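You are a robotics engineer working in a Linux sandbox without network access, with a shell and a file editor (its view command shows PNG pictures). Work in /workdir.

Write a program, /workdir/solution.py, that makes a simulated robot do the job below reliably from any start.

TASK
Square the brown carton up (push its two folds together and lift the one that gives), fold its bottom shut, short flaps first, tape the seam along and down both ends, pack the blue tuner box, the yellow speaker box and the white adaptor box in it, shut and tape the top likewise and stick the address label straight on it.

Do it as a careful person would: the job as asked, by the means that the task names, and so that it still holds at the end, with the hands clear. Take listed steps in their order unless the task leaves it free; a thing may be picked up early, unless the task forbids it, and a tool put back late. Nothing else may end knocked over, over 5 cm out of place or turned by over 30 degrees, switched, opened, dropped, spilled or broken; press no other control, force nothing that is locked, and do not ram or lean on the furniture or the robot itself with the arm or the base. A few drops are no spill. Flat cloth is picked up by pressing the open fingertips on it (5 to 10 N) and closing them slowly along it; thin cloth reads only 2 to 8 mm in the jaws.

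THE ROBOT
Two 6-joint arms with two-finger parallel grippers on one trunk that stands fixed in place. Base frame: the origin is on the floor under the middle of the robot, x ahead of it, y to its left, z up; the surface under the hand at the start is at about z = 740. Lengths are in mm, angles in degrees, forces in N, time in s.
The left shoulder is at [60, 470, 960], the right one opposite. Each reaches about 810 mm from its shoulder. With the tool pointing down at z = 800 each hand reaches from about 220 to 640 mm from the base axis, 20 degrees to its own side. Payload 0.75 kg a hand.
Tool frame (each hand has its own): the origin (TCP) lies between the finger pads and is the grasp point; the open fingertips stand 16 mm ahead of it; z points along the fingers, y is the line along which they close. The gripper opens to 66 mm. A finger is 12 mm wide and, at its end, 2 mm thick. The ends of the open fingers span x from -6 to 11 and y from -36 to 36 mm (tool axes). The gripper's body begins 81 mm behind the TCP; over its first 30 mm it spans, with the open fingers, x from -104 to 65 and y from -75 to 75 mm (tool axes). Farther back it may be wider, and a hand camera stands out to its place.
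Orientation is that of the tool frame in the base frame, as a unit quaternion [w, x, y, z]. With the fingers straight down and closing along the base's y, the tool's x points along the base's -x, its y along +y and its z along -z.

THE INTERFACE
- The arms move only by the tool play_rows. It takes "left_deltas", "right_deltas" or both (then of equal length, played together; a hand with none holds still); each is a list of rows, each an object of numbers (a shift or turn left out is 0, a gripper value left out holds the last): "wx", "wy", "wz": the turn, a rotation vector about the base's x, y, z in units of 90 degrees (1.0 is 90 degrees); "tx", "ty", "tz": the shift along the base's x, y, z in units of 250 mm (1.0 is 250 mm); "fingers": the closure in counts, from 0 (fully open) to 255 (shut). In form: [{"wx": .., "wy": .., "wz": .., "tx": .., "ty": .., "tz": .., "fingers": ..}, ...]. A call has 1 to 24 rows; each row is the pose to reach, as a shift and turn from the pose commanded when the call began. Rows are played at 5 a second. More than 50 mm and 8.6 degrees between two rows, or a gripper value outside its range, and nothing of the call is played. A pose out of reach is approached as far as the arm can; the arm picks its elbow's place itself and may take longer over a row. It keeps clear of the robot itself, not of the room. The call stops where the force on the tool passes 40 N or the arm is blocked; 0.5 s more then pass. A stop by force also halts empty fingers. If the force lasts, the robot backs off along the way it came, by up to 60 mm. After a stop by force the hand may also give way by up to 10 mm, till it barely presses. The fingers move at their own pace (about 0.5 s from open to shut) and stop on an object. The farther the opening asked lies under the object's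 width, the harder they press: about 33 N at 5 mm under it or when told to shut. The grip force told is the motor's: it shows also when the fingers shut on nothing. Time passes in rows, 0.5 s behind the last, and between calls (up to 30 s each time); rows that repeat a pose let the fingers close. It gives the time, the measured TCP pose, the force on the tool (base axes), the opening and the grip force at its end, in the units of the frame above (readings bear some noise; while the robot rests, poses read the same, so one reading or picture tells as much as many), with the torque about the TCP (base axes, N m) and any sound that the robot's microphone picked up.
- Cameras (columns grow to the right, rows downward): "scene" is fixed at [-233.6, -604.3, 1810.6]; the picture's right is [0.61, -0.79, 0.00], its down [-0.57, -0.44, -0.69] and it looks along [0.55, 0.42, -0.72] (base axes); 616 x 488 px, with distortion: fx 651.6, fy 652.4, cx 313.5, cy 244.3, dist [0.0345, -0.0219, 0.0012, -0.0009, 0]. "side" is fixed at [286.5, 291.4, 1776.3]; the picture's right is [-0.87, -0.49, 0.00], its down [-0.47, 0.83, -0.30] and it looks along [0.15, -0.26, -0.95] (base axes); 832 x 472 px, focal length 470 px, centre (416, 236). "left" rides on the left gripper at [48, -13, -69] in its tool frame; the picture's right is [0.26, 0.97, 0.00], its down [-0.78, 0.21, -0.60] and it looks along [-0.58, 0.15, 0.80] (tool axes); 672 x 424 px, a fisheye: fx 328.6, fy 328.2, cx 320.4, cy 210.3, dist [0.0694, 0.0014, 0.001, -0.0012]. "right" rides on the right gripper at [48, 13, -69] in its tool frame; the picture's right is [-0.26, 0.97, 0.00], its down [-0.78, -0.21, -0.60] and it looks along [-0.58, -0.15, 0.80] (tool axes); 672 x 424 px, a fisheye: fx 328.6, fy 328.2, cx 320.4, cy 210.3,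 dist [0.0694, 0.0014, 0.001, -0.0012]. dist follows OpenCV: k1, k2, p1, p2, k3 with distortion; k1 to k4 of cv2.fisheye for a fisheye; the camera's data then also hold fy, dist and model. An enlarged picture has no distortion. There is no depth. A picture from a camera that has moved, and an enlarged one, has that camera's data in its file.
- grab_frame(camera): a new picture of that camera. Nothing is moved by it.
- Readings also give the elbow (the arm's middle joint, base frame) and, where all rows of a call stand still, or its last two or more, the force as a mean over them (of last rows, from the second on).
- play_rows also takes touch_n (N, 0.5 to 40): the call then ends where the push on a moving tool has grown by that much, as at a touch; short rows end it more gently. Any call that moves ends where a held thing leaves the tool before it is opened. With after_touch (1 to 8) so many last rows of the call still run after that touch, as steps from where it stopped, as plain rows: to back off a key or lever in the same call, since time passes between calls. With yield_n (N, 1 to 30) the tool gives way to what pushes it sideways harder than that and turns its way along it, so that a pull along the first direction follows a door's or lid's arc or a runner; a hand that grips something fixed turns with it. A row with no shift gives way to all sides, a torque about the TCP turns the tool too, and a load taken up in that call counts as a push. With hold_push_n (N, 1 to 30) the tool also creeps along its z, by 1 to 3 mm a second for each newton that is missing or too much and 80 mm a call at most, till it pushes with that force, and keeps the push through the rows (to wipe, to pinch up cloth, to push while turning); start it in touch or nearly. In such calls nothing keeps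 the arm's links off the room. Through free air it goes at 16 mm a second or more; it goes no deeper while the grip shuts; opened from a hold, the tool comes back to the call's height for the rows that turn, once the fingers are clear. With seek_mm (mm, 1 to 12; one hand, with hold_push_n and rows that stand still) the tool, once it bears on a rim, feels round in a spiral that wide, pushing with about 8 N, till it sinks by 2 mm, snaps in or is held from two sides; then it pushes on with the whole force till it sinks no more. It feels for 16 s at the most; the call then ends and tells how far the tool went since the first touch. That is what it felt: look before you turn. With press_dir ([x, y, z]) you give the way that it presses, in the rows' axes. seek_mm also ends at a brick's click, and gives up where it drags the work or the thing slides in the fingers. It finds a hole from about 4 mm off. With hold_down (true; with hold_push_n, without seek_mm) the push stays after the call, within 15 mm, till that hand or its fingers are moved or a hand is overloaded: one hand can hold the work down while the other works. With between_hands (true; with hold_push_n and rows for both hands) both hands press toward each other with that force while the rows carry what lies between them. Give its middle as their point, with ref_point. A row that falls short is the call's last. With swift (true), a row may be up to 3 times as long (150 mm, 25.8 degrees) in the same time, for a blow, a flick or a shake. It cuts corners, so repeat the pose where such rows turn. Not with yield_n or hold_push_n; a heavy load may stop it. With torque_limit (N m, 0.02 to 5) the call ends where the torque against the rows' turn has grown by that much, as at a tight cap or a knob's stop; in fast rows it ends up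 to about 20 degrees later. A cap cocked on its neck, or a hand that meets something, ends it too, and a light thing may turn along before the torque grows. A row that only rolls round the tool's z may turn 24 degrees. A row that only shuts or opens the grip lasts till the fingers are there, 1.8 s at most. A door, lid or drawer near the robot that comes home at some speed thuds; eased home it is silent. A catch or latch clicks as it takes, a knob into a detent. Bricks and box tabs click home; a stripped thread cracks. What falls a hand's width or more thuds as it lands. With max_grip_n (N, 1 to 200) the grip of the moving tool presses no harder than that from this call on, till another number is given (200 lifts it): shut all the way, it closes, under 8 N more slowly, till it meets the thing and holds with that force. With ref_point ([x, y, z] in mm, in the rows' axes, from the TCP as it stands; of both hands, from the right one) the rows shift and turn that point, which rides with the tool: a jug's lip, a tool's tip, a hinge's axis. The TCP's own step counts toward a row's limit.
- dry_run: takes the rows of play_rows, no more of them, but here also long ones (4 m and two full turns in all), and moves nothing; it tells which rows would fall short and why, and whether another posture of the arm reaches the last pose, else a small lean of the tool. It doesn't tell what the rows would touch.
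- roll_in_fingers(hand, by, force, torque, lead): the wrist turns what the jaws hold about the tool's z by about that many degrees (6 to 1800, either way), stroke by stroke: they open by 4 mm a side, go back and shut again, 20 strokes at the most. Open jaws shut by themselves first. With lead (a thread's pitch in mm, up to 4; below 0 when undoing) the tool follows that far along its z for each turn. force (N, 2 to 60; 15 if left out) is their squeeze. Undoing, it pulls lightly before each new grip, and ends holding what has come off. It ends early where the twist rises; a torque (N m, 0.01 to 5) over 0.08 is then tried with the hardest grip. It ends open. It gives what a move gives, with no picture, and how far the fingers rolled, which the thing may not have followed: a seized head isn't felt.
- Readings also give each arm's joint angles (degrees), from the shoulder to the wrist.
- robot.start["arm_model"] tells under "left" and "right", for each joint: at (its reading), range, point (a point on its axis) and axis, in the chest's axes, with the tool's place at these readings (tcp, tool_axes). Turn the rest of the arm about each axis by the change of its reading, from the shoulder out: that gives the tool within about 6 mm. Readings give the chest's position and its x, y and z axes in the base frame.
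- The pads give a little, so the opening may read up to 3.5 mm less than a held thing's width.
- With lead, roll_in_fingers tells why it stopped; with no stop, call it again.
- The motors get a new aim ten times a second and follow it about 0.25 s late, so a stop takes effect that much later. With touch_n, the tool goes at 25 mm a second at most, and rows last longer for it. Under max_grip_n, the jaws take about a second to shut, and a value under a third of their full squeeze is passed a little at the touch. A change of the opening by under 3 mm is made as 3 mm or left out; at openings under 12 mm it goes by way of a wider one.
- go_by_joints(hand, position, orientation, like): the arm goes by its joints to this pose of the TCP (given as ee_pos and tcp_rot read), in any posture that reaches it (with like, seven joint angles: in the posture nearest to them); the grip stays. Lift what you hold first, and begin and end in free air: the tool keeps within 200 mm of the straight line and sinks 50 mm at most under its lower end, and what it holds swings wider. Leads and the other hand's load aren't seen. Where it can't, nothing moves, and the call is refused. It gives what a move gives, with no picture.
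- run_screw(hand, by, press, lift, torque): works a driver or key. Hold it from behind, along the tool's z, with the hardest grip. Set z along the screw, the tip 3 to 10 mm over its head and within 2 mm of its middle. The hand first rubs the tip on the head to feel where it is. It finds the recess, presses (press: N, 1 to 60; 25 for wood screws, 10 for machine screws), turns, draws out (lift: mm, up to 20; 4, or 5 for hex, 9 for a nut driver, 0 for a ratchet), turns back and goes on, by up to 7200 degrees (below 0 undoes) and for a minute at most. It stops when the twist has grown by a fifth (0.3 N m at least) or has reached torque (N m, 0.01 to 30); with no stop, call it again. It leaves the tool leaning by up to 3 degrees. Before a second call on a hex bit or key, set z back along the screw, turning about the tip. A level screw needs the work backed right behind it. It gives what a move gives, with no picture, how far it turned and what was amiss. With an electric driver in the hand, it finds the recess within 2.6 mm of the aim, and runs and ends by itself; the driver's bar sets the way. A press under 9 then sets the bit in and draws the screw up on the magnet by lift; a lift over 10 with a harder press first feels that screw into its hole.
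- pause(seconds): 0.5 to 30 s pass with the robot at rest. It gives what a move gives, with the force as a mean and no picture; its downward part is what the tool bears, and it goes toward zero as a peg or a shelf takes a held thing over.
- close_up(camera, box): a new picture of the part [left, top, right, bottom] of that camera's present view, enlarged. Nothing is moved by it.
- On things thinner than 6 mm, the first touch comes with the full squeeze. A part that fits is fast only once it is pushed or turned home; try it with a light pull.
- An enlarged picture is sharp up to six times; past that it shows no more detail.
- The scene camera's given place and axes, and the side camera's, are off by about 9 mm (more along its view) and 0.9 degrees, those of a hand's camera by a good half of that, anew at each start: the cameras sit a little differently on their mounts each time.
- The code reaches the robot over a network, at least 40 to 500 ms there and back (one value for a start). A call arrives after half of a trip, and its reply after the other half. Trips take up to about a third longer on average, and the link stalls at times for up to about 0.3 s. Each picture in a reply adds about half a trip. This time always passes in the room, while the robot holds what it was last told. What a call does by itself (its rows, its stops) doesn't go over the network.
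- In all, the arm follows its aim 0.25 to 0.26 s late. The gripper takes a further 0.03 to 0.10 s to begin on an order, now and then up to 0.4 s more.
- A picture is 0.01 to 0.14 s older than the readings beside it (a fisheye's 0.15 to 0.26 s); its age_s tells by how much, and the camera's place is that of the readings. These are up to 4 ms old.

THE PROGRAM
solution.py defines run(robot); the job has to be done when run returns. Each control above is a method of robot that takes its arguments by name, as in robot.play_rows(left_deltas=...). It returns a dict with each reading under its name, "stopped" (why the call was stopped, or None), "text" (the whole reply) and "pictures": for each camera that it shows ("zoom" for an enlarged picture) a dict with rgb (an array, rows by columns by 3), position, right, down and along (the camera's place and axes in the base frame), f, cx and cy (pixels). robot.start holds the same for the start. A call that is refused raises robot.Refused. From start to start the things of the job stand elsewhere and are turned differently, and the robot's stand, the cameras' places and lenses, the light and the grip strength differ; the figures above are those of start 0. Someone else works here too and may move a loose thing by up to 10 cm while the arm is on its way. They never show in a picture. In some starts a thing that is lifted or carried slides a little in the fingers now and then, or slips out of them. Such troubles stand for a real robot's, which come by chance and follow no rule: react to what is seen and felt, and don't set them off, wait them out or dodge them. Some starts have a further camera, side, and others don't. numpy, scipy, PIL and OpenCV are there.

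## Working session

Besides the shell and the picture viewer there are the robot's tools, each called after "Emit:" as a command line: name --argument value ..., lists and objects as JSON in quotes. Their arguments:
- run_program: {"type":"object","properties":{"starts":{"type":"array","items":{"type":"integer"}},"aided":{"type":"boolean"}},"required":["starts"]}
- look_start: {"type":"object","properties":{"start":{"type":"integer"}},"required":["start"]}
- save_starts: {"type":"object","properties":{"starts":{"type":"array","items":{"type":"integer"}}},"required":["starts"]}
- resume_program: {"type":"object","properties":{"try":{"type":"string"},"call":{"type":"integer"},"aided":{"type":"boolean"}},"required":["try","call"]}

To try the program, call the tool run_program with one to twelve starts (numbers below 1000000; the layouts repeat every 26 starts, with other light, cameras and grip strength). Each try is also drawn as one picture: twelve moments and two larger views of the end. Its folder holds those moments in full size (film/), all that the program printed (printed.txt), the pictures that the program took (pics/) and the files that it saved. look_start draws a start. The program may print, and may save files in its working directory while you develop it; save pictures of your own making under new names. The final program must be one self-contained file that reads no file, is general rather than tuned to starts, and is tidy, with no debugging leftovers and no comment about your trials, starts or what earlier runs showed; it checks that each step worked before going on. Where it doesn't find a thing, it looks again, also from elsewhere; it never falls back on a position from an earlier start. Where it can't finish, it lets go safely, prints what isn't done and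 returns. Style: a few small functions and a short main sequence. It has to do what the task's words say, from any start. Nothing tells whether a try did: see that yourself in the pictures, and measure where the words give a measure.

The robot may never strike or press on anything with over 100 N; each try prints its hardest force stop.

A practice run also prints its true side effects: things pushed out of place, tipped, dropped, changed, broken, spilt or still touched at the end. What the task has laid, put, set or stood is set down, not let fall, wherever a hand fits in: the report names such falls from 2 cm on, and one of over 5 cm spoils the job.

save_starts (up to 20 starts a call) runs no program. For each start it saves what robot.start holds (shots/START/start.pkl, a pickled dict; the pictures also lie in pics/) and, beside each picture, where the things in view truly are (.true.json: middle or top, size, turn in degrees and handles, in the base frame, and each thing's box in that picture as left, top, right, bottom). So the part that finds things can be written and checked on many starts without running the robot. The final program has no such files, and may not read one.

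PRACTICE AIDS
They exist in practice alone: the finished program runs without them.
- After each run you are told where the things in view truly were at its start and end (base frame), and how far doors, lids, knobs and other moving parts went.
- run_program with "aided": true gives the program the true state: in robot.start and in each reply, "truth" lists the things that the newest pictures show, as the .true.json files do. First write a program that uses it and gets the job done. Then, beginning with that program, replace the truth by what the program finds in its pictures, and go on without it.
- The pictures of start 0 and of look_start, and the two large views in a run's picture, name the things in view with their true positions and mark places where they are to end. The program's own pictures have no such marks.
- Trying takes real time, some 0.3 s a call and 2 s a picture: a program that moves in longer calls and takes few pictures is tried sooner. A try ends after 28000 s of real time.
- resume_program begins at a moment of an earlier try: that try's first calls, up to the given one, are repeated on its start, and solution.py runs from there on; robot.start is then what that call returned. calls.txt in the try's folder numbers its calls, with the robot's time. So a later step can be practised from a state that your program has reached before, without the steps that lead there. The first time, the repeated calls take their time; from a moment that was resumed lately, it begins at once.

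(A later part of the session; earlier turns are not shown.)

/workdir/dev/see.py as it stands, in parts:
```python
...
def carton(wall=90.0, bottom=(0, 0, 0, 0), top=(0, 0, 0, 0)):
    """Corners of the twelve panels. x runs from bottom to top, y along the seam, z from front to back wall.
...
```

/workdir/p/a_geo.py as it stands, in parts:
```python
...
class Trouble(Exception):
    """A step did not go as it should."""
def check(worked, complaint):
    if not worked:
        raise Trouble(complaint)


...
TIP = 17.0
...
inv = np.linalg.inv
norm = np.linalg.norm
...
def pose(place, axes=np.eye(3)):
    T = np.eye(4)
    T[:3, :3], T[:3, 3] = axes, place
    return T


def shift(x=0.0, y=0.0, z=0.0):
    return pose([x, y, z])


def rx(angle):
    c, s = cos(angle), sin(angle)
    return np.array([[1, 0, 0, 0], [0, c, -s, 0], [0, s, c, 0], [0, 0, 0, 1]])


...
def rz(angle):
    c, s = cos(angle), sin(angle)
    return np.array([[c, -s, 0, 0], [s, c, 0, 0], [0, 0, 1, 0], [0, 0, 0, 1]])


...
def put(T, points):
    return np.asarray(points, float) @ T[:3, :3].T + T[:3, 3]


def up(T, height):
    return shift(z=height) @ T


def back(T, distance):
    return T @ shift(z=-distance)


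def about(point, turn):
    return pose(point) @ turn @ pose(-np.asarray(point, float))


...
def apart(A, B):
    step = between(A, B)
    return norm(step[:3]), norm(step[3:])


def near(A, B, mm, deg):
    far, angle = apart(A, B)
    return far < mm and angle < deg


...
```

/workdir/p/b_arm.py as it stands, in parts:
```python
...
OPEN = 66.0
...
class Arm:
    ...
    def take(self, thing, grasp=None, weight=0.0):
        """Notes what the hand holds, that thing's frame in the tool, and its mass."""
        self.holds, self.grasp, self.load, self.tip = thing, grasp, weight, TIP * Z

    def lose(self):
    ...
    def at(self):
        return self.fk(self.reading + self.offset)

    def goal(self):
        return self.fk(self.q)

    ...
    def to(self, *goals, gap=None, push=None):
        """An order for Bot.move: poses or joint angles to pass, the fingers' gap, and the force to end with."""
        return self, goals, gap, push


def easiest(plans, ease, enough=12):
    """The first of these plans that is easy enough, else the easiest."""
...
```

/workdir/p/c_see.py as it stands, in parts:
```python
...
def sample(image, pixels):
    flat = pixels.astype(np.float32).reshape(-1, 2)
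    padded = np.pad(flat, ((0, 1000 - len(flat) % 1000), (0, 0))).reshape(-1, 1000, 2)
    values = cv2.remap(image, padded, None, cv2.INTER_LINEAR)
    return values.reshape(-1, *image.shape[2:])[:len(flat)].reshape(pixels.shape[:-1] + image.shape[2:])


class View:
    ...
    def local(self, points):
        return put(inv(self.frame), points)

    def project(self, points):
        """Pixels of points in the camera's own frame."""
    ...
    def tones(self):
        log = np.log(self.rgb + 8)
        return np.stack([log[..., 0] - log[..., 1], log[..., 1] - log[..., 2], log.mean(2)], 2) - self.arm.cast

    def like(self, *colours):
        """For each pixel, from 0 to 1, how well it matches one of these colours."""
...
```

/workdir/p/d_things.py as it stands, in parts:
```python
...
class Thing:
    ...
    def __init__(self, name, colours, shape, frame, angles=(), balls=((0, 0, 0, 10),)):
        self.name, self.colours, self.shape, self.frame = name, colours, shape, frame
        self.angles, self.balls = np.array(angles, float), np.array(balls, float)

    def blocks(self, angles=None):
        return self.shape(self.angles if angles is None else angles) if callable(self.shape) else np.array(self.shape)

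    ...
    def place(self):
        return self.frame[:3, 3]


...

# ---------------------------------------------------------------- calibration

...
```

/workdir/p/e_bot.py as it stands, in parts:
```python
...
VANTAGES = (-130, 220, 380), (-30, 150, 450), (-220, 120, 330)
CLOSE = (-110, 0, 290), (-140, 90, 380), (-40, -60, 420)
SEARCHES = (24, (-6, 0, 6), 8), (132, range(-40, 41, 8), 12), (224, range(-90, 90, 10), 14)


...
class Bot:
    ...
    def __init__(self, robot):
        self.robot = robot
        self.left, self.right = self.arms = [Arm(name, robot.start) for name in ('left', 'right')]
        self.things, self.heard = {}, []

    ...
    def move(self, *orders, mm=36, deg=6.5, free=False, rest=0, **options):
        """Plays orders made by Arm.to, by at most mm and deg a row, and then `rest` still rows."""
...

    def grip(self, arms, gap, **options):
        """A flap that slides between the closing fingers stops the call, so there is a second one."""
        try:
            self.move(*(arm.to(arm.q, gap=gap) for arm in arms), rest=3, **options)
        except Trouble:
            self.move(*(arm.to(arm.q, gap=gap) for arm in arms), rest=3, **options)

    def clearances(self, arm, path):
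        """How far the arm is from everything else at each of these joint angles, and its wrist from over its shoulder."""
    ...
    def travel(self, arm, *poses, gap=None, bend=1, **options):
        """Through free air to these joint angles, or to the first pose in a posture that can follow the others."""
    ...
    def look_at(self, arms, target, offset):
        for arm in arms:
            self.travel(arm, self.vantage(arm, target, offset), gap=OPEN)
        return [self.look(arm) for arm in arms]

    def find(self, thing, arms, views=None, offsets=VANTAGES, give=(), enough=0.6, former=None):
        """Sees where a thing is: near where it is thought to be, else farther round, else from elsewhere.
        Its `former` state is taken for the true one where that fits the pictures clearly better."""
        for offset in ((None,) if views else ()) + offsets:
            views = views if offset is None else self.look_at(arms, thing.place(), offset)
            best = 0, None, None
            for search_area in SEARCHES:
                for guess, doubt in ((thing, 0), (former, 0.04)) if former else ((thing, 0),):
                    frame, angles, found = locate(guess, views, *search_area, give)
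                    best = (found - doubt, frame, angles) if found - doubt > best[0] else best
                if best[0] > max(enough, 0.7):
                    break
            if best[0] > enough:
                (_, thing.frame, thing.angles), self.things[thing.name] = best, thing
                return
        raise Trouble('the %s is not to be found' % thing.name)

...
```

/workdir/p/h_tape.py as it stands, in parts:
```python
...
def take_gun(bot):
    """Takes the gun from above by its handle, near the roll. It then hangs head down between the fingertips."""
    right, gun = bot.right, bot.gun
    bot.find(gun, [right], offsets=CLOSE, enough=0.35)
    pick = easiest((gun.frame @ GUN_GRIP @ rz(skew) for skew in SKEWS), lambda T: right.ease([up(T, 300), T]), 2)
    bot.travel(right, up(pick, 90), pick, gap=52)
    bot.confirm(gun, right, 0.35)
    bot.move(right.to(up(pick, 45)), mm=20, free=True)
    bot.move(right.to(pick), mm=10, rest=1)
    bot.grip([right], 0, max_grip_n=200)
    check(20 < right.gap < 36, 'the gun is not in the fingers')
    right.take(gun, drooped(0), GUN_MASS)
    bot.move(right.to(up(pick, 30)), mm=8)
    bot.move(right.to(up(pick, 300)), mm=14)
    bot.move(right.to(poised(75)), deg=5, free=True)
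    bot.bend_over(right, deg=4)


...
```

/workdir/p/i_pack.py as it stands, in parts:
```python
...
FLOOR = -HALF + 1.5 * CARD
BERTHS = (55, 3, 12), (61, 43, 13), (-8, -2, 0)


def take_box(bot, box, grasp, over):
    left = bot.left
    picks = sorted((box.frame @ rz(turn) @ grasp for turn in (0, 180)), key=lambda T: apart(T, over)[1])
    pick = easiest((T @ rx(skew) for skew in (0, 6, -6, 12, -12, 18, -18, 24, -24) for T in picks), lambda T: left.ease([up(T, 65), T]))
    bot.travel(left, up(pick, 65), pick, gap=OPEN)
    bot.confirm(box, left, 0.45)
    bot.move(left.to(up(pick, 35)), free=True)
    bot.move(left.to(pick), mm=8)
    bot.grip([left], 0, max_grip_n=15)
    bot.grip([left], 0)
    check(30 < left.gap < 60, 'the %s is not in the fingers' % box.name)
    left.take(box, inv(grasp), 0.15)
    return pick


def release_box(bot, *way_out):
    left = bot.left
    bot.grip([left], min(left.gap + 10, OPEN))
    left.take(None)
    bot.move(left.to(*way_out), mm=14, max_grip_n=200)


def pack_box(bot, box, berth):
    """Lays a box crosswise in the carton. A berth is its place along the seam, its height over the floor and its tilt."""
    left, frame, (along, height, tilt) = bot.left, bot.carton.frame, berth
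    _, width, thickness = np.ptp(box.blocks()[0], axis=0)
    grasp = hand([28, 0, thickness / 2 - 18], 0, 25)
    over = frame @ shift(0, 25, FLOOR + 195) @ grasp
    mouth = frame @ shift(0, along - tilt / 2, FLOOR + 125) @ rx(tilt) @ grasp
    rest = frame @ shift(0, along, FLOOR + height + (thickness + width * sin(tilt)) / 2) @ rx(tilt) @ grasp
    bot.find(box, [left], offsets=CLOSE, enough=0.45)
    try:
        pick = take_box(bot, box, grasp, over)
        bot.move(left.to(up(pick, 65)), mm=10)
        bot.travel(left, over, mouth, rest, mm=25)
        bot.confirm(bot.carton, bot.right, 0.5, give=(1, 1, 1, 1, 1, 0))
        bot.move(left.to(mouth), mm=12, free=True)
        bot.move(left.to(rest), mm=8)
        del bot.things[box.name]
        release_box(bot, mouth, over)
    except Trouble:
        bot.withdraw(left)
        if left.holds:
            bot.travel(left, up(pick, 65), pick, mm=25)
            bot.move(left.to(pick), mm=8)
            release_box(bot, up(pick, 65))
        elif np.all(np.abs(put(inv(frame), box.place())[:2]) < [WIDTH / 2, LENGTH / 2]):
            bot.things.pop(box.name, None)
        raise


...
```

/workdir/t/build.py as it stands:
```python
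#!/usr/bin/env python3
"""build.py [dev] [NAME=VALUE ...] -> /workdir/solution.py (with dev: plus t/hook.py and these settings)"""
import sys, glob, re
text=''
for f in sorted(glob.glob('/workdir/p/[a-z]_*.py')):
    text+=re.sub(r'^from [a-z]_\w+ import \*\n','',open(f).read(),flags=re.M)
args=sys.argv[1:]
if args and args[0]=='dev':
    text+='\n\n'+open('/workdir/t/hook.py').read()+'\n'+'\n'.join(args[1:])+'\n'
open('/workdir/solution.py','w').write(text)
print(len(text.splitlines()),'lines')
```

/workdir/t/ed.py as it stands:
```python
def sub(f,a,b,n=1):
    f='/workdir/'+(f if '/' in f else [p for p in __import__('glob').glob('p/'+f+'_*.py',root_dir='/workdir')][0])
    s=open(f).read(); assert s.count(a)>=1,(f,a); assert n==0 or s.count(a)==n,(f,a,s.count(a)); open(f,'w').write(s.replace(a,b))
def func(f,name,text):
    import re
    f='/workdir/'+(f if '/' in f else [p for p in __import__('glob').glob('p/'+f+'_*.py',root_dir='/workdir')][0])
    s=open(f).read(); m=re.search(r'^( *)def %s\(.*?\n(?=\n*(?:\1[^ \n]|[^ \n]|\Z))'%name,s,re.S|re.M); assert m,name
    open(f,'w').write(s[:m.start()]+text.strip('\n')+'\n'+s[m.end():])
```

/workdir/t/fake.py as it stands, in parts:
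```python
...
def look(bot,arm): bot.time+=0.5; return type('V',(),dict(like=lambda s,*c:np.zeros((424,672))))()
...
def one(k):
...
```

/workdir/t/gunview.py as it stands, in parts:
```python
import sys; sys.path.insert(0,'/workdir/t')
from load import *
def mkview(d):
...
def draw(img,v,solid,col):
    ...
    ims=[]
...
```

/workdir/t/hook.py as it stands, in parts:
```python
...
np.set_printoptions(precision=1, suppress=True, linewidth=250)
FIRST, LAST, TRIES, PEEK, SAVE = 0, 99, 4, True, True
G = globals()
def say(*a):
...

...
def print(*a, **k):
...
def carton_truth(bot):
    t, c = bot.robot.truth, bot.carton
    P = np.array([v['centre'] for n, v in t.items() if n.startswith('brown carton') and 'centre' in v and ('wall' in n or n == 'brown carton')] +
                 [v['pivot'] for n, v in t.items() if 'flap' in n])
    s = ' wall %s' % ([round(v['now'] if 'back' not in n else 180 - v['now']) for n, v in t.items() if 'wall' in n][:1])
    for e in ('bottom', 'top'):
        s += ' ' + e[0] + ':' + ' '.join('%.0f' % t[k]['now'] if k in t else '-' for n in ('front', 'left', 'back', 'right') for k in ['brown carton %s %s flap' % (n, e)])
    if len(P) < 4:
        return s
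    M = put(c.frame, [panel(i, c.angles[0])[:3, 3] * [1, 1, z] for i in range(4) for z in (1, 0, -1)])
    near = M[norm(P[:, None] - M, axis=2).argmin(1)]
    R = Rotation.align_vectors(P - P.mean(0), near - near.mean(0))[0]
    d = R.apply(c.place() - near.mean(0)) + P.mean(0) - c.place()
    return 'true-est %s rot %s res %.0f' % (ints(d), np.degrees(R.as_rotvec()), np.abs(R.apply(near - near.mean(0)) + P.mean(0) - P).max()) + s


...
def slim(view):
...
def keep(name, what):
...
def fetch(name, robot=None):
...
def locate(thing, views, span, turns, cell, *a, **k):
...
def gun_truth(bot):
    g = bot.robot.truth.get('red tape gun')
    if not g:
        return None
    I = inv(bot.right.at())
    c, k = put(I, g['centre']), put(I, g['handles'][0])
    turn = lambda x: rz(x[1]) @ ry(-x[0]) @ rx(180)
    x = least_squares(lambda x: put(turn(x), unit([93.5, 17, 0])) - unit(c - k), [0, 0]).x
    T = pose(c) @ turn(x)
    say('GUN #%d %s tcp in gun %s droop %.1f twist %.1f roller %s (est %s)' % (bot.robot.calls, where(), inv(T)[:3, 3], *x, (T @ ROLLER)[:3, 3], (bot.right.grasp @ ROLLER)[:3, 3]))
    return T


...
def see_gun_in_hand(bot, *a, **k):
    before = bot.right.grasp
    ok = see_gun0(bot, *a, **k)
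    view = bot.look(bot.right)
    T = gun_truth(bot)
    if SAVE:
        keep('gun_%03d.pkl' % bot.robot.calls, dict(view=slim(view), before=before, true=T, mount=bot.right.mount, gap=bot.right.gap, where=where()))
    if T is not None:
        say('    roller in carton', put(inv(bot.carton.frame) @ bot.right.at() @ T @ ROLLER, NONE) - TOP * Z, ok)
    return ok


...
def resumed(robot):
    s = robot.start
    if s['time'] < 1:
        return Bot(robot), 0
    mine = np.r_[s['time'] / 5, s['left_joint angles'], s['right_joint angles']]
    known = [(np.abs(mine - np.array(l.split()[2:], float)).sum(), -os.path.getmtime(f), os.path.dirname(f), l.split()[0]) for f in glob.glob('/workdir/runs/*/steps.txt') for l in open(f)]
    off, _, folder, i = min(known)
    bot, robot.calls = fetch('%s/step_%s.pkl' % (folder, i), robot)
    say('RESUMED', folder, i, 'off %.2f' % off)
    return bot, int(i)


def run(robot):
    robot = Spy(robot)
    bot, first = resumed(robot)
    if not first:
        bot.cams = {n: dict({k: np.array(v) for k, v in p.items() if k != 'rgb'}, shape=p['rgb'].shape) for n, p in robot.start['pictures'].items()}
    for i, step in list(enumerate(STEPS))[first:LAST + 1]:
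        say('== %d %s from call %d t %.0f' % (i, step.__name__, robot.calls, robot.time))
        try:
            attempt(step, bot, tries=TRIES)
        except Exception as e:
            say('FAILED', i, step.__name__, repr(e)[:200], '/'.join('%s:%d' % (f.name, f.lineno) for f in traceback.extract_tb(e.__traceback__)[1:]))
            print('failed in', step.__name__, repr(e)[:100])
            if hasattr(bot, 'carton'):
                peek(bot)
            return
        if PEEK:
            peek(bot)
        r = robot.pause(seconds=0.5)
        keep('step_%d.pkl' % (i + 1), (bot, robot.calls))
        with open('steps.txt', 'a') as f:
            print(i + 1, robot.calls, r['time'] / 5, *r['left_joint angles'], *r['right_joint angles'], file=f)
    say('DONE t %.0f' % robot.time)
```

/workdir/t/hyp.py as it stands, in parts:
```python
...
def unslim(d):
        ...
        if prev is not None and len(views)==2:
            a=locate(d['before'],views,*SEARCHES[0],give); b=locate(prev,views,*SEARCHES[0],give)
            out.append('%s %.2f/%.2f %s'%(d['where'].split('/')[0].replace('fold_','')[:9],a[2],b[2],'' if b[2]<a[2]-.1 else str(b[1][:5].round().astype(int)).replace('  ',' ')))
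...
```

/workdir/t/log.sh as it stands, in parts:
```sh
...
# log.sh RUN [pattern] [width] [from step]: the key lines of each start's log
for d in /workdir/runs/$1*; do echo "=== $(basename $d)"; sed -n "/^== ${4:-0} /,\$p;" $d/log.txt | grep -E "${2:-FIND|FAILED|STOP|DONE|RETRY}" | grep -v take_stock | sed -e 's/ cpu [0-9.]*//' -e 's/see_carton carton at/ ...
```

View /tmp/m.png

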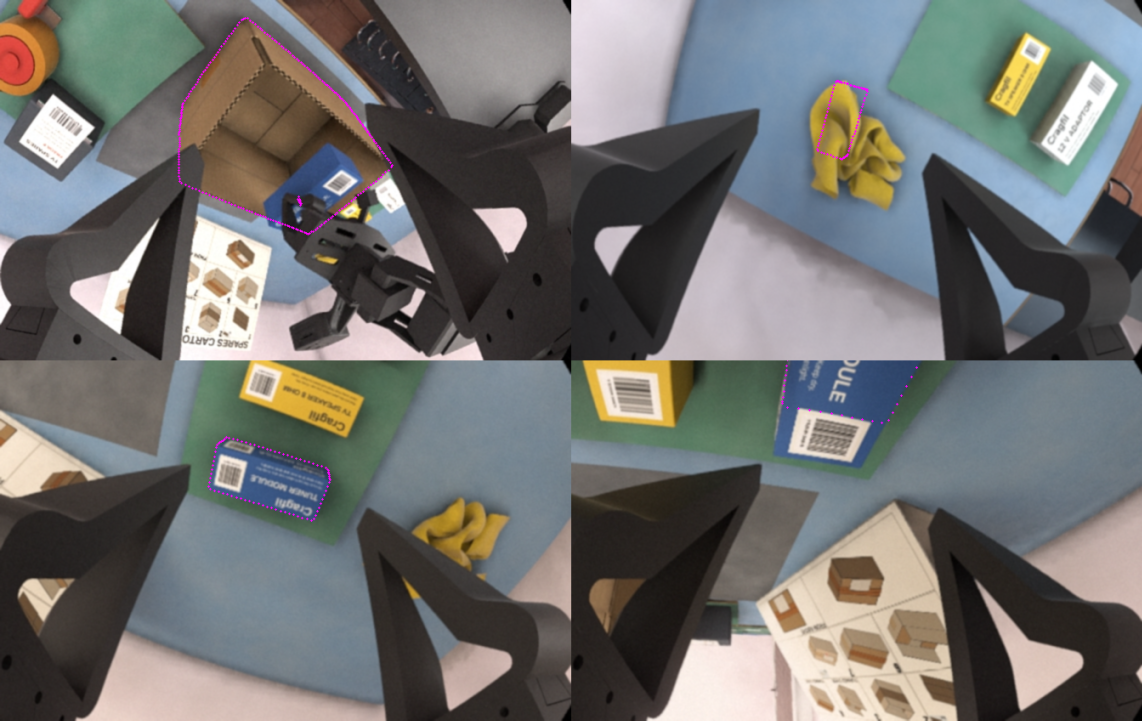

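```bash
cd /workdir; sed -n '/^== 6/,$p' runs/068_start31/log.txt | grep -E "FIND|STOP|RETRY|GUN|roller in|rip,|, *rip| rip|snap" | sed -e 's/ cpu [0-9.]*//' -e 's/ rot \[.*//' -e 's/; the comm.*//' -e 's/true-est/te/' -e 's/tcp in gun//' | cut -c1-170 | head -48
```

```text
FIND #162 tape/run_tape carton at [404 -27 877] yaw 57.3 moved [0 4 0][0 0 0] [88 88 88 88 88 0] found 0.95 | te [-5 -11 0]
FIND #164 run_tape/take_gun tape gun at [533 -525 777] yaw 1.2 moved [2 3 0][0 0 -1] [] found 0.76 | 
FIND #167 take_gun/confirm tape gun at [551 -526 777] yaw 1.4 moved [18 -1 0][0 0 0] [] found 0.71 | te [-34 -11 -1] yaw -1.4 tilt 0
RETRY run_tape again: the tape gun has been moved
FIND #174 tape/run_tape carton at [403 -27 877] yaw 57.5 moved [-1 0 0][0 0 0] [88 88 88 88 88 0] found 0.97 | te [-5 -11 0]
FIND #176 run_tape/take_gun tape gun at [533 -524 777] yaw 1.3 moved [-18 2 0][0 0 0] [] found 0.79 | 
FIND #179 take_gun/confirm tape gun at [551 -525 777] yaw 1.3 moved [18 -1 0][0 0 0] [] found 0.70 | te [-34 -12 -1] yaw -1.3 tilt 0
RETRY run_tape again: the tape gun has been moved
FIND #186 tape/run_tape carton at [403 -27 877] yaw 57.4 moved [0 0 0][0 0 0] [88 88 88 88 88 0] found 0.98 | te [-5 -11 0]
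FIND #188 run_tape/take_gun tape gun at [533 -524 777] yaw 1.3 moved [-18 1 0][0 0 0] [] found 0.77 | 
FIND #191 take_gun/confirm tape gun at [533 -526 777] yaw 1.2 moved [0 -2 0][0 0 0] [] found 0.69 0.77 | te [-16 -11 -1] yaw -1.2 tilt 0
GUN #207 run_tape/level_gun  [-59.8 -26.8  -7.8] droop -22.9 twist -0.2 roller [179.1  24.6 -86.9] (est [192.   35.   -6.5])
    roller in carton [-297.1 -197.   157.2] False
GUN #212 run_tape/level_gun  [-57.7 -26.4  -7. ] droop -23.0 twist -0.7 roller [177.6  23.4 -85.8] (est [186.3  34.  -42.1])
    roller in carton [-283.7 -214.5  189.6] True
GUN #215 run_tape/tape_first_end  [-60.3 -19.4  -8.6] droop -23.0 twist 0.0 roller [179.2  32.6 -88.1] (est [186.3  34.  -42.1])
    roller in carton [ -44.3 -175.6   76.5] False
  #228 t512 tape_end/roll r tip[572 -93 1113] e[-2 5 -1][-2 -1 0] gap27.8 q[26 24 93 -42 -49 61] P[-5 3 0] rip 
  #229 t514 tape_end/roll r tip[569 -126 1080] e[1 -1 1][0 1 0] gap21.8 q[23 25 100 -40 -56 37] snap 
GUN #236 run_tape/tape_first_end  [-90.4 -19.5  -1.8] droop -17.9 twist -0.8 roller [217.5  29.3 -74.6] (est [186.3  34.  -42.1])
    roller in carton [ -24.7 -146.3   -3.6] False
  #249 t555 tape_top/roll r tip[455 -55 1139] e[12 -9 0][-2 -3 -2] gap28.2 q[41 9 111 -21 -44 15] rip 
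  #252 t559 run_tape/withdraw r tip[441 -46 1198] e[-2 0 9][1 0 0] gap22.1 q[43 4 106 -25 -36 24] rip 
  #254 t565 bend_over/travel r tip[462 -400 1324] e[2 -1 0][0 0 0] gap21.8 q[10 -30 119 1 -19 0] snap 
FIND #278 tape/see_carton carton at [401 -28 877] yaw 56.8 moved [5 10 0][0 0 -1] [88 88 88 90 88 0] found 0.84 0.84 | te [-5 -9 -1]
RETRY tape again: the tape does not stick to the seam
FIND #283 tape/run_tape carton at [402 -28 877] yaw 56.8 moved [1 0 0][0 0 0] [88 88 88 88 88 0] found 0.94 | te [-5 -10 -1]
FIND #285 run_tape/take_gun tape gun at [602 -523 777] yaw 1.7 moved [69 1 0][0 0 0] [] found 0.32 0.69 0.69 | 
FIND #288 take_gun/confirm tape gun at [601 -524 777] yaw 1.7 moved [0 -1 0][0 0 0] [] found 0.78 | te [-16 -13 0] yaw -0.7 tilt 0
GUN #304 run_tape/level_gun  [-49.1 -26.4 -20.5] droop -13.1 twist -1.0 roller [178.4  22.4 -65.1] (est [181.4  35.9 -47.2])
    roller in carton [-281.2 -216.5  165.6] True
GUN #307 run_tape/tape_first_end  [-47.7 -19.2 -22.9] droop -12.8 twist -0.5 roller [176.8  31.1 -66. ] (est [181.4  35.9 -47.1])
    roller in carton [ -17.8 -180.7   78. ] True
  #311 t685 tape_end/roll r tip[568 -107 1077] e[-2 2 1][0 0 0] gap25.0 q[26 26 99 -37 -55 48] P[-5 3 0] rip 
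  #312 t687 tape_end/roll r tip[567 -105 1108] e[-2 4 -3][-1 -1 0] gap26.2 q[26 23 97 -40 -51 56] P[-5 3 0] rip 
GUN #316 run_tape/tape_first_end  [-54.2 -18.8 -21.4] droop -11.4 twist -1.2 roller [185.4  29.3 -61.6] (est [189.1  34.2 -45. ])
    roller in carton [ -12.9 -146.6   26.3] True
  #318 t694 tape_top/roll r tip[535 -86 1142] e[1 0 -1][0 0 0] gap21.8 q[30 17 99 -39 -45 35] P[0 0 -9] rip 
  #319 t697 tape_top/roll r tip[502 -63 1140] e[-1 2 -2][0 1 0] gap21.8 q[35 14 103 -33 -44 30] P[-1 1 -9] rip 
  #320 t699 tape_top/roll r tip[450 -31 1140] e[-2 0 -2][0 1 0] gap21.8 q[43 11 108 -21 -41 19] P[-1 1 -9] rip 
GUN #322 run_tape/tape_top  [-55.1 -19.1 -18.2] droop -11.6 twist -1.1 roller [186.6  29.3 -59.3] (est [189.1  34.4 -44.8])
    roller in carton [-17.2 -11.5  12.7] True
  #327 t714 tape_top/roll r tip[334 44 1141] e[-2 0 -3][0 1 0] gap21.8 q[64 9 110 9 -40 -11] P[-1 1 -9] rip,rip,rip 
GUN #332 run_tape/tape_last_end  [-56.4 -20.8 -11.1] droop -12.8 twist -0.6 roller [187.8  29.3 -56.4] (est [189.5  35.3 -44.4])
    roller in carton [-10.9 140.6  -8.9] True
  #335 t729 tape_end/roll r tip[193 139 1070] e[4 -1 2][1 2 0] gap26.2 q[84 22 102 26 -45 -86] P[5 -3 0] rip 
  #336 t731 tape_end/roll r tip[193 140 1040] e[4 0 1][1 3 0] gap27.2 q[84 26 104 24 -49 -86] P[5 -3 0] rip 
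  #337 t734 tape_last_end/roll r tip[247 105 1076] e[9 -2 0][-1 -1 -1] gap27.2 q[77 19 108 20 -48 -61] P[5 -3 0] snap 
```

```bash
cd /workdir; grep -E "GUN|roller in|gun at|RETRY" runs/068_start27/log.txt | sed -e 's/ cpu [0-9.]*//' -e 's/tcp in gun//' | paste - - | cut -c1-220 | head -12
```

```text
FIND #20 survey/take_stock tape gun at [456 -388 777] yaw -0.3 moved [-4 2 0][0 0 -1] [] found 0.55 0.55 0.55 | true-est [0 -3 0] yaw 0.3 tilt 0	FIND #154 run_tape/take_gun tape gun at [458 -384 777] yaw -0.1 moved [2 3 
FIND #157 take_gun/confirm tape gun at [458 -386 777] yaw 0.3 moved [0 -1 0][0 0 0] [] found 0.71 | true-est [-2 -5 0] yaw -0.3 tilt 0	GUN #173 run_tape/level_gun  [-47.8 -23.9  -8.6] droop -5.7 twist -0.8 roller [185.1 
    roller in carton [-252.2 -244.7  169.4] False	GUN #178 run_tape/level_gun  [-46.5 -23.1  -8.4] droop -5.9 twist -1.1 roller [183.9  25.3 -29.9] (est [192.   35.   -6.5])
    roller in carton [-241.1 -259.1  209. ] False	GUN #183 run_tape/level_gun  [-46.1 -23.1  -8.4] droop -6.2 twist -0.8 roller [183.2  26.2 -30.9] (est [182.4  35.5 -25.6])
    roller in carton [-234.9 -264.4  238.5] True	GUN #186 run_tape/tape_first_end  [-47.3 -23.3 -11.5] droop -6.0 twist -0.3 roller [184.   27.9 -33.3] (est [182.5  35.8 -25.9])
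    roller in carton [  -4.  -182.5   76. ] True	GUN #195 run_tape/tape_first_end  [-52.7 -23.8 -11.3] droop -4.4 twist -1.5 roller [190.8  23.  -28.3] (est [189.   34.9 -24.9])
    roller in carton [   1.  -150.5   25.9] True	GUN #201 run_tape/tape_top  [-52.6 -23.7  -9.6] droop -5.3 twist -0.9 roller [190.1  25.2 -29.9] (est [188.9  35.4 -25.7])
    roller in carton [ -5.2 -18.3  12.3] True	GUN #210 run_tape/tape_last_end  [-57.1 -22.9  -4.3] droop -5.9 twist -0.8 roller [194.7  26.4 -26.8] (est [188.8  34.7 -25.7])
    roller in carton [  0.6 135.6 -10.3] True	FIND #441 run_tape/take_gun tape gun at [466 -383 777] yaw -0.6 moved [8 1 0][0 0 -1] [] found 0.96 | 
FIND #444 take_gun/confirm tape gun at [466 -384 777] yaw -0.8 moved [0 -1 0][0 0 0] [] found 0.75 | true-est [-3 -6 0] yaw -0.2 tilt 0	GUN #460 run_tape/level_gun  [-48.5 -23.8  -7.5] droop -6.9 twist -0.7 roller [185.2
    roller in carton [-255.4 -238.8  252.6] False	GUN #465 run_tape/level_gun  [-48.  -23.5  -7.7] droop -6.6 twist -0.7 roller [185.   26.1 -31.4] (est [192.   35.   -6.5])
    roller in carton [-243.3 -254.1  290.6] False	GUN #470 run_tape/level_gun  [-46.7 -23.3  -7.4] droop -6.6 twist -0.5 roller [183.5  27.  -31.3] (est [192.   35.   -6.5])
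```

```bash
cd /workdir; cat t/guntest.py | head -40; ls runs/068_start27/gun_* runs/068_start31/gun_* | xargs -n1 basename | tr '\n' ' '; cat > t/gv.py <<'EOF'
"""gv.py RUN/CALL ...: in-hand views with the true gun's outline -> /tmp/m.png"""
import sys; sys.path.insert(0,'/workdir/t')
from hyp import *
ims=[]
for a in sys.argv[1:]:
    run,n=a.split('/'); d=fetch('%s/gun_%03d.pkl'%(run,int(n))); ims.append(d['view']['rgb'].copy())
while len(ims)%2: ims.append(ims[0]*0)
im=np.vstack([np.hstack(ims[i:i+2]) for i in range(0,len(ims),2)])
cv2.imwrite('/tmp/m.png',cv2.resize(im,None,fx=.8,fy=.8,interpolation=cv2.INTER_AREA)[...,::-1])
EOF
python3 t/gv.py 068_start27/173 068_start27/183 068_start27/460 068_start31/207 068_start31/236 068_start31/304
```

```text
import sys,time; sys.path.insert(0,'/workdir/t')
from gunview import *
import h_tape
from multiprocessing import Pool
def seq(run):
    arm=type('A',(),dict(grasp=drooped(0)))(); out=[]
    for f in sorted(glob.glob(run+'/gun_*.pkl')):
        d=fetch(f[len('/workdir/runs/'):]); v=mkview(d['view'])
        if 'lay' in d['where'] or d['gap']>22.3 or d['true'] is None or droop_of(d['true'])>20: continue
        arm.gap,arm.mount=d['gap'],d['mount']; bot=type('B',(),dict(right=arm,look=lambda s,a:v))()
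        res=[]; h_tape.fit=lambda *a,**k:(res.append(fit(*a,**k)),res[-1])[1]
        ok=see_gun_in_hand(bot); g=arm.grasp; T=d['true']
        out.append('%s:%.0f%+.0f x%.0f z%.0f f%.0f/%.0f%s'%(f[-7:-4],droop_of(T),droop_of(g)-droop_of(T),*inv(g)[[0,2],3],100*res[0][1],100*res[1][1],'' if ok else '?'))
    return run[14:]+' '+' | '.join(out)
if __name__=='__main__':
    for r in Pool(2).map(seq,sorted(sum([glob.glob('/workdir/runs/%s*'%a) for a in sys.argv[1:]],[]))): print(r)
gun_173.pkl gun_178.pkl gun_183.pkl gun_186.pkl gun_195.pkl gun_201.pkl gun_210.pkl gun_460.pkl gun_465.pkl gun_470.pkl gun_475.pkl gun_480.pkl gun_485.pkl gun_524.pkl gun_529.pkl gun_532.pkl gun_541.pkl gun_547.pkl gun_556.pkl gun_207.pkl gun_212.pkl gun_215.pkl gun_236.pkl gun_304.pkl gun_307.pkl gun_316.pkl gun_322.pkl gun_332.pkl 
```

View /tmp/m.png

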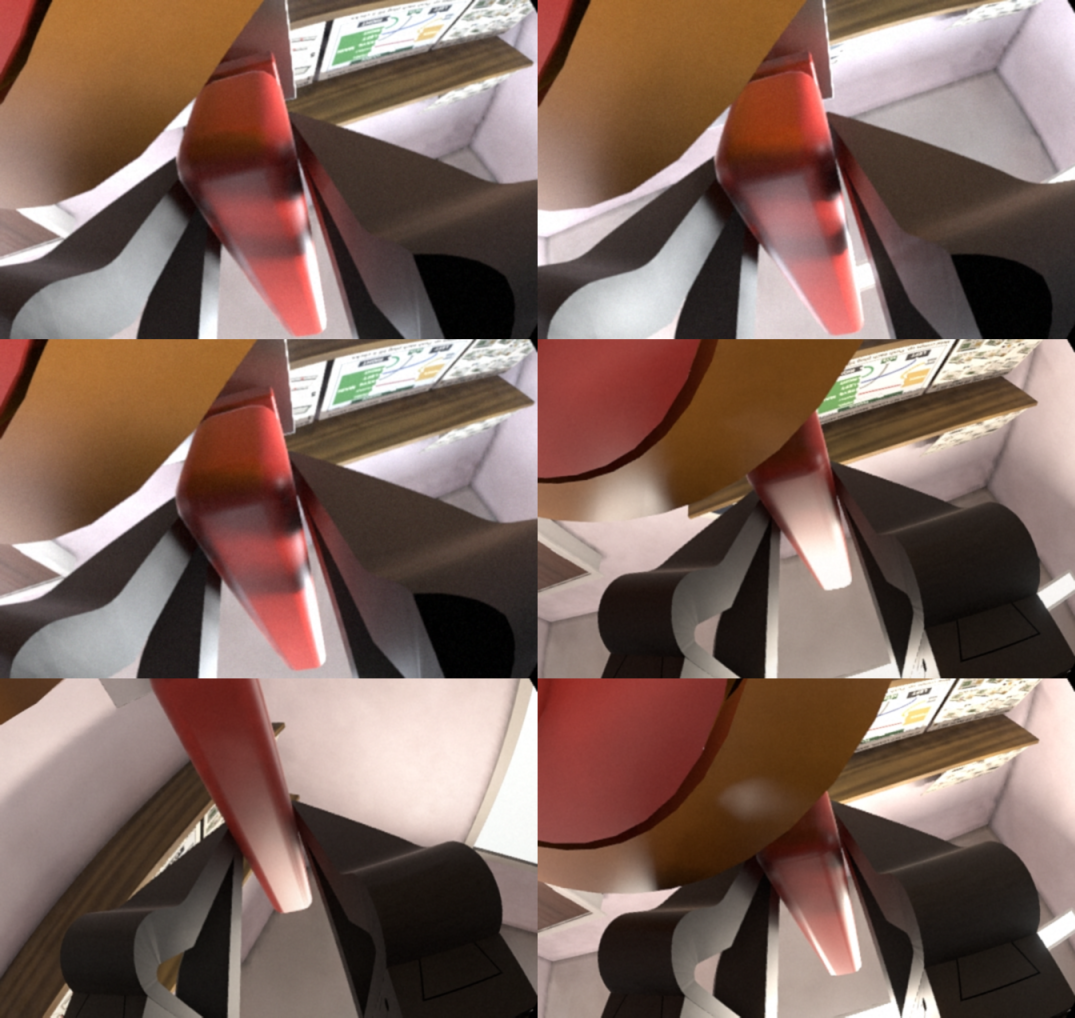

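```bash
cd /workdir; grep "take_stock" runs/068_start28/log.txt | cut -c1-200 | sed -e 's/ cpu [0-9.]*//'; cat > t/tones.py <<'EOF'
import sys; sys.path.insert(0,'/workdir/t')
from hyp import *
rows={}
for f in sorted(glob.glob('/workdir/runs/06[3-9]*/find_*.pkl')+glob.glob('/workdir/runs/07*/find_*.pkl')):
    d=fetch(f[14:]); th=d['after']
    if 'box' not in th.name or 'confirm' in d['where'] or len(d['views'])>1: continue
    tr=d['truth'].get(th.name)
    if not tr or norm(np.subtract(tr['centre'],th.place()))>20: continue
    v=unslim(d['views'][0]); s=np.ptp(th.blocks()[0],axis=0)
    top=put(th.frame,[(x*s[0]*.45,y*s[1]*.42,s[2]/2) for x in np.linspace(-1,1,15) for y in (-1,1)])
    t=np.median(sample(v.tones(),v.project(v.local(top))),0); lk=np.median(sample(v.like(*th.colours),v.project(v.local(top))))
    rows.setdefault(th.name,{})[f[14:].split('/')[0]]='(%.2f %.2f %.1f|%.1f)'%(*t,lk)
for k,v in rows.items(): print(k,*['%s%s'%(a[9:],b) for a,b in v.items()])
EOF
python3 t/tones.py
```

```text
FIND #20 survey/take_stock order board at [482 387 748] yaw -94.2 moved [19 15 0][0 0 -94] [] found 0.12 0.37 0.60 | true-est [-2 -10 -4] yaw -0.8 tilt 0
FIND #20 survey/take_stock blue tuner box at [590 379 768] yaw -91.1 moved [107 -8 0][0 0 3] [] found 0.00 0.77 | true-est [-6 -10 0] yaw 0.1 tilt 0
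FIND #20 survey/take_stock yellow speaker box at [699 552 766] yaw -88.1 moved [217 165 0][0 0 6] [] found 0.61 0.61 0.66 | true-est [-209 -175 0] yaw -5.9 tilt 0
FIND #20 survey/take_stock white adaptor box at [393 394 772] yaw -97.1 moved [-89 7 0][0 0 -3] [] found 0.11 0.63 0.63 | true-est [-3 -9 0] yaw -0.9 tilt 0
FIND #20 survey/take_stock label at [597 -287 823] yaw -15.6 moved [73 31 0][0 0 -16] [] found 0.63 0.68 0.67 | true-est [-8 -10 0] yaw -0.4 tilt 0
FIND #20 survey/take_stock tape gun at [474 -395 777] yaw -16.6 moved [-4 3 0][0 0 -1] [] found 0.62 0.62 0.62 | true-est [2 -1 0] yaw 0.6 tilt 0
blue tuner box 21(-0.41 -0.47 4.7|0.8) 27(-0.40 -0.45 4.7|0.8) 28(-0.40 -0.45 4.7|0.9) 30(-0.39 -0.44 4.8|0.8) 32(-0.36 -0.41 4.6|1.0)
yellow speaker box 21(0.18 0.98 4.9|1.0) 27(0.18 0.96 5.1|0.9) 30(0.19 0.99 5.0|0.9) 32(0.20 1.03 4.9|0.9)
white adaptor box 21(0.02 0.02 5.3|1.0) 27(0.02 0.04 5.6|1.0) 30(0.00 0.03 5.6|1.0) 32(0.01 0.03 5.5|1.0)
```

```bash
cd /workdir; cat > /tmp/e4.py <<'EOF'
import sys; sys.path.insert(0,'/workdir/t')
from ed import *
sub('d','''        self.angles, self.balls = np.array(angles, float), np.array(balls, float)
''','''        self.angles, self.balls, self.usual_place = np.array(angles, float), np.array(balls, float), frame[:2, 3]
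''')
func('e','find','''
    def find(self, thing, arms, views=None, offsets=VANTAGES, give=(), enough=0.6, former=None):
        """Sees where a thing is: near where it is thought to be, else farther round, else from elsewhere, else round its usual place."""
        usual = copy.copy(thing)
        usual.frame = shift(*thing.usual_place - thing.place()[:2]) @ thing.frame
        for guess, offset in [(thing, None)] * bool(views) + list(itertools.product((thing, usual), offsets)):
            views = views if offset is None else self.look_at(arms, guess.place(), offset)
            found, frame, angles = likeliest(guess, former, views, give)
            if found > enough:
                thing.frame, thing.angles, self.things[thing.name] = frame, angles, thing
                return
        raise Trouble('the %s is not to be found' % thing.name)
''')
func('e','confirm','''
    def confirm(self, thing, arm, gap=None, **options):
        """A last look before a thing is touched, as someone may have moved it; if in doubt, a better one."""
        before, q = thing.frame, arm.q
        for views in [self.look(arm)], None:
            self.find(thing, [arm], views, **options)
            unmoved = near(before, thing.frame, 9, 7)
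            if unmoved:
                break
        check(unmoved, 'the %s has been moved' % thing.name)
        thing.frame = before
        if arm.q is not q:
            self.travel(arm, q, gap=gap)
''')
sub('e',"SEARCHES = (24, (-6, 0, 6), 8), (132, range(-40, 41, 8), 12), (224, range(-90, 90, 10), 14)\n","")
sub('d','''# ---------------------------------------------------------------- calibration''','''def likeliest(thing, former, views, give):
    """Searches ever wider. A place far off, or the thing's former state, has to fit the pictures clearly better."""
    best = 0, None, None
    for area in (24, (-6, 0, 6), 8), (132, range(-40, 41, 8), 12), (224, range(-90, 90, 10), 14):
        for guess, doubt in ((thing, 0), (former, 0.04)) if former else ((thing, 0),):
            frame, angles, found = locate(guess, views, *area, give)
            found -= doubt + apart(frame, guess.frame)[0] / 2000
            best = (found, frame, angles) if found > best[0] else best
        if best[0] > 0.68:
            break
    return best


# ---------------------------------------------------------------- calibration''')
func('e','grip','''
    def grip(self, arms, gap, **options):
        """A flap that slides between the closing fingers stops the call, so it is repeated."""
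        for _ in range(5):
            with contextlib.suppress(Trouble):
                return self.move(*(arm.to(arm.q, gap=gap) for arm in arms), rest=3, **options)
        raise Trouble('the fingers are stuck')
''')
func('i','take_box','''
def take_box(bot, box, grasp, over):
    """Beyond easy reach the hand leans outward. Its lower finger then comes down early and feels its way to the box's side."""
    left, top = bot.left, box.blocks()[0].max(0) * Z

    def plan(skew, turn):
        frame = box.frame @ rz(turn)
        outward = np.sign(frame[:3, 1] @ (box.place() - left.shoulder))
        pick = frame @ about(top, rx(outward * skew)) @ grasp
        inward = pose(-outward * skew * frame[:3, 1])
        return back(pick, 70), inward @ back(pick, 40), inward @ back(pick, 16), back(pick, 16), pick, inward @ inward @ up(pick, 3), inward @ inward @ up(pick, 65)
    turns = sorted((0, 180), key=lambda turn: apart(box.frame @ rz(turn) @ grasp, over)[1])
    above, before, *approach, pick, off, lifted = easiest((plan(*each) for each in itertools.product((0, 6, 12), turns)), left.ease, 9)
    bot.travel(left, above, pick, gap=OPEN)
    bot.confirm(box, left, offsets=CLOSE, enough=0.45)
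    bot.move(left.to(before), free=True)
    bot.move(left.to(*approach, pick), mm=7)
    bot.grip([left], 0, max_grip_n=BOX_GRIP)
    bot.grip([left], 0)
    check(30 < left.gap < 60, 'the %s is not in the fingers' % box.name)
    left.take(box, inv(grasp), 0.15)
    bot.move(left.to(off, lifted), mm=8)
''')
sub('i','''        pick = take_box(bot, box, grasp, over)
        bot.move(left.to(up(pick, 65)), mm=10)
''','''        take_box(bot, box, grasp, over)
''')
sub('i',"bot.confirm(bot.carton, bot.right, 0.5, give=(1, 1, 1, 1, 1, 0))","bot.confirm(bot.carton, bot.right, give=(1, 1, 1, 1, 1, 0))")
sub('i','''            bot.travel(left, up(pick, 65), pick, mm=25)
            bot.move(left.to(pick), mm=8)
            release_box(bot, up(pick, 65))
''','''            bot.travel(left, up(left.taken_at, 65), left.taken_at, mm=25)
            bot.move(left.to(left.taken_at), mm=8)
            release_box(bot, back(left.taken_at, 70))
''')
sub('b','''        """Notes what the hand holds, that thing's frame in the tool, and its mass."""
        self.holds, self.grasp, self.load, self.tip = thing, grasp, weight, TIP * Z
''','''        """Notes what the hand holds, that thing's frame in the tool, its mass and where it was taken."""
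        self.holds, self.grasp, self.load, self.tip = thing, grasp, weight, TIP * Z
        self.taken_at = self.goal() if thing else None
''')
sub('i',"BERTHS = (55, 3, 12), (61, 43, 13), (-8, -2, 0)\n","BERTHS = (55, 3, 12), (61, 43, 13), (-8, -2, 0)\nBOX_GRIP = 24\n")
sub('h',"bot.confirm(gun, right, 0.35)","bot.confirm(gun, right, 52, offsets=CLOSE, enough=0.35)")
sub('h','''    bot.find(gun, [right], offsets=CLOSE, enough=0.35)
''','''    bot.find(gun, [right], offsets=CLOSE, enough=0.35)
    if bot.gun_place is None or not near(gun.frame, bot.gun_place, 45, 25):
        bot.gun_place = gun.frame
''')
sub('h','''    right, gun = bot.right, bot.gun
    held_at''','''    right, gun = bot.right, bot.gun
    gun.frame = bot.gun_place
    held_at''')
sub('e',"self.things, self.heard = {}, []","self.things, self.heard, self.gun_place = {}, [], None")
sub('t/hook.py',"""    view = bot.look(bot.right)
    T = gun_truth(bot)
    if SAVE:
        keep('gun_%03d.pkl' % bot.robot.calls, dict(view=slim(view),""","""    view, side = bot.look(bot.right), bot.look(bot.left)
    T = gun_truth(bot)
    if SAVE:
        keep('gun_%03d.pkl' % bot.robot.calls, dict(view=slim(view), side=slim(side), tool=bot.right.at(), carton=bot.carton.frame, grasp=bot.right.grasp, truth=bot.robot.truth.get('red tape gun'),""")
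sub('t/hook.py',"""    say('RESUMED', folder""","""    bot.__dict__.setdefault('gun_place', None)
    for t in [*bot.things.values(), *bot.boxes]:
        t.__dict__.setdefault('usual_place', t.frame[:2, 3])
    say('RESUMED', folder""")
sub('t/hyp.py','SEARCHES[0]','(24,(-6,0,6),8)',0)
EOF
python3 /tmp/e4.py; python3 t/fake.py -q 4 6 9 11 12 22 0 2>&1 | cut -c1-220; python3 t/build.py dev LAST=6; cat runs/068_start31/steps.txt runs/068_start30/steps.txt | cut -d' ' -f1,2 | tr '\n' ';'
```

```text
 4 lane -45.0 w490 calls 430 t 1277 cpu 11
 6 lane 45.0 w444 calls 428 t 1270 cpu 11
 9 lane 58.0 w431 calls 428 t 1271 cpu 11
11 lane 51.0 w482 calls 430 t 1276 cpu 11
12 lane 2.0 w457 calls 417 t 1233 cpu 10
22 lane -38.0 w456 calls 429 t 1263 cpu 11
 0 lane -98.0 w460 calls 433 t 1291 cpu 11
1906 lines
1 22;2 53;3 70;4 104;5 129;6 157;1 22;2 53;3 70;4 106;5 131;6 159;7 245;8 259;9 282;10 308;
```

```bash
cd /workdir; python3 - <<'EOF'
import sys; sys.path.insert(0,'/workdir/t')
from ed import *
sub('t/hook.py',"[first:LAST + 1]:","[first:min(LAST + 1, first + COUNT)]:")
sub('t/hook.py',"FIRST, LAST, TRIES, PEEK, SAVE = 0, 99, 4, True, True","COUNT, LAST, TRIES, PEEK, SAVE = 99, 99, 4, True, True")
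EOF
python3 t/build.py dev COUNT=1 TRIES=2
```

```text
1907 lines
```

Emit:
resume_program --try "068_start31" --call 157 --aided true

```text
start 31: the program ran to its end; ended at 566 s after 95 calls; force stops 0; side effects: none; picture: runs/069_start31/film.png
truly, at the start (base frame, mm): blue tuner box middle [480.0, 423.0, 768.0], turned 4.0 degrees; brown carton inside top [428.0, -32.0, 829.0], turned -101.0 degrees; yellow speaker box middle [482.0, 328.0, 766.0], turned 1.0 degrees; white adaptor box middle [483.0, 228.0, 772.0], turned -2.0 degrees; address label middle [597.0, -410.0, 823.0], turned -90.0 degrees; brown carton left bottom flap middle [390.0, 11.0, 749.0], turned to 0.1 degrees (shut 90.0, open 0.0); brown carton front bottom flap middle [380.0, -23.0, 742.0], turned to 0.1 degrees (shut 90.0, open 0.0); brown carton back bottom flap middle [346.0, -190.0, 753.0], turned to 0.0 degrees (shut 90.0, open 0.0); brown carton right bottom flap middle [343.0, -225.0, 746.0], turned to -0.0 degrees (shut 90.0, open 0.0); brown carton left wall middle [478.0, -7.0, 749.0], turned to 2.0 degrees (shut 90.0, open 0.0); order board middle [482.0, 318.0, 744.0], turned 1.0 degrees; brown carton back wall middle [438.0, -208.0, 753.0], turned to 178.0 degrees (shut 90.0, open 0.0); brown carton right wall middle [432.0, -243.0, 746.0], turned to 2.0 degrees (shut 90.0, open 0.0); brown carton left top flap middle [567.0, -24.0, 749.0], turned to 0.1 degrees (shut 90.0, open 0.0); brown carton front top flap middle [564.0, -60.0, 743.0], turned to -0.0 degrees (shut 90.0, open 0.0); brown carton back top flap middle [530.0, -226.0, 753.0], turned to -0.1 degrees (shut 90.0, open 0.0)
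truly, at the end (base frame, mm): brown carton middle [345.0, -106.0, 876.0], turned -35.0 degrees; blue tuner box middle [480.0, 423.0, 768.0], turned 4.0 degrees; brown carton inside top [395.0, -35.0, 921.0], turned -35.0 degrees; yellow speaker box middle [482.0, 328.0, 766.0], turned 1.0 degrees; white adaptor box middle [483.0, 228.0, 772.0], turned -2.0 degrees; address label middle [597.0, -410.0, 823.0], turned -90.0 degrees; brown carton left bottom flap middle [332.0, 7.0, 920.0], turned to 94.4 degrees (shut 90.0, open 0.0); brown carton front bottom flap middle [370.0, -71.0, 927.0], turned to 90.3 degrees (shut 90.0, open 0.0); brown carton back bottom flap middle [425.0, -3.0, 927.0], turned to 90.4 degrees (shut 90.0, open 0.0); brown carton left wall middle [297.0, 33.0, 876.0], turned to 87.8 degrees (shut 90.0, open 0.0); brown carton right bottom flap middle [463.0, -80.0, 920.0], turned to 93.9 degrees (shut 90.0, open 0.0); brown carton back wall middle [449.0, 33.0, 876.0], turned to 92.2 degrees (shut 90.0, open 0.0); brown carton right wall middle [498.0, -106.0, 876.0], turned to 87.8 degrees (shut 90.0, open 0.0); brown carton left top flap middle [297.0, 33.0, 787.0], turned to -0.3 degrees (shut 90.0, open 0.0); brown carton front top flap middle [345.0, -106.0, 783.0], turned to -0.1 degrees (shut 90.0, open 0.0); brown carton back top flap middle [448.0, 32.0, 783.0], turned to 2.1 degrees (shut 90.0, open 0.0)
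truly, parts that move: brown carton left bottom flap turns from 90 (shut) to 0 (open) degrees: 0.1 at the start, -0.3 to 165.7 on the way, 94.4 at the end; brown carton front bottom flap turns from 90 (shut) to 0 (open) degrees: 0.1 at the start, -2.4 to 90.4 on the way, 90.3 at the end; brown carton back bottom flap turns from 90 (shut) to 0 (open) degrees: 0 at the start, -8.9 to 90.4 on the way, 90.4 at the end; brown carton right bottom flap turns from 90 (shut) to 0 (open) degrees: -0 at the start, -0 to 164.3 on the way, 93.9 at the end; brown carton left wall turns from 90 (shut) to 0 (open) degrees: 2 at the start, 2 to 135 on the way, 87.8 at the end; brown carton back wall turns from 90 (shut) to 0 (open) degrees: 178 at the start, 45 to 178 on the way, 92.2 at the end; brown carton right wall turns from 90 (shut) to 0 (open) degrees: 2 at the start, 2 to 135 on the way, 87.8 at the end; brown carton left top flap turns from 90 (shut) to 0 (open) degrees: 0.1 at the start, -1.6 to 0.1 on the way, -0.3 at the end
```

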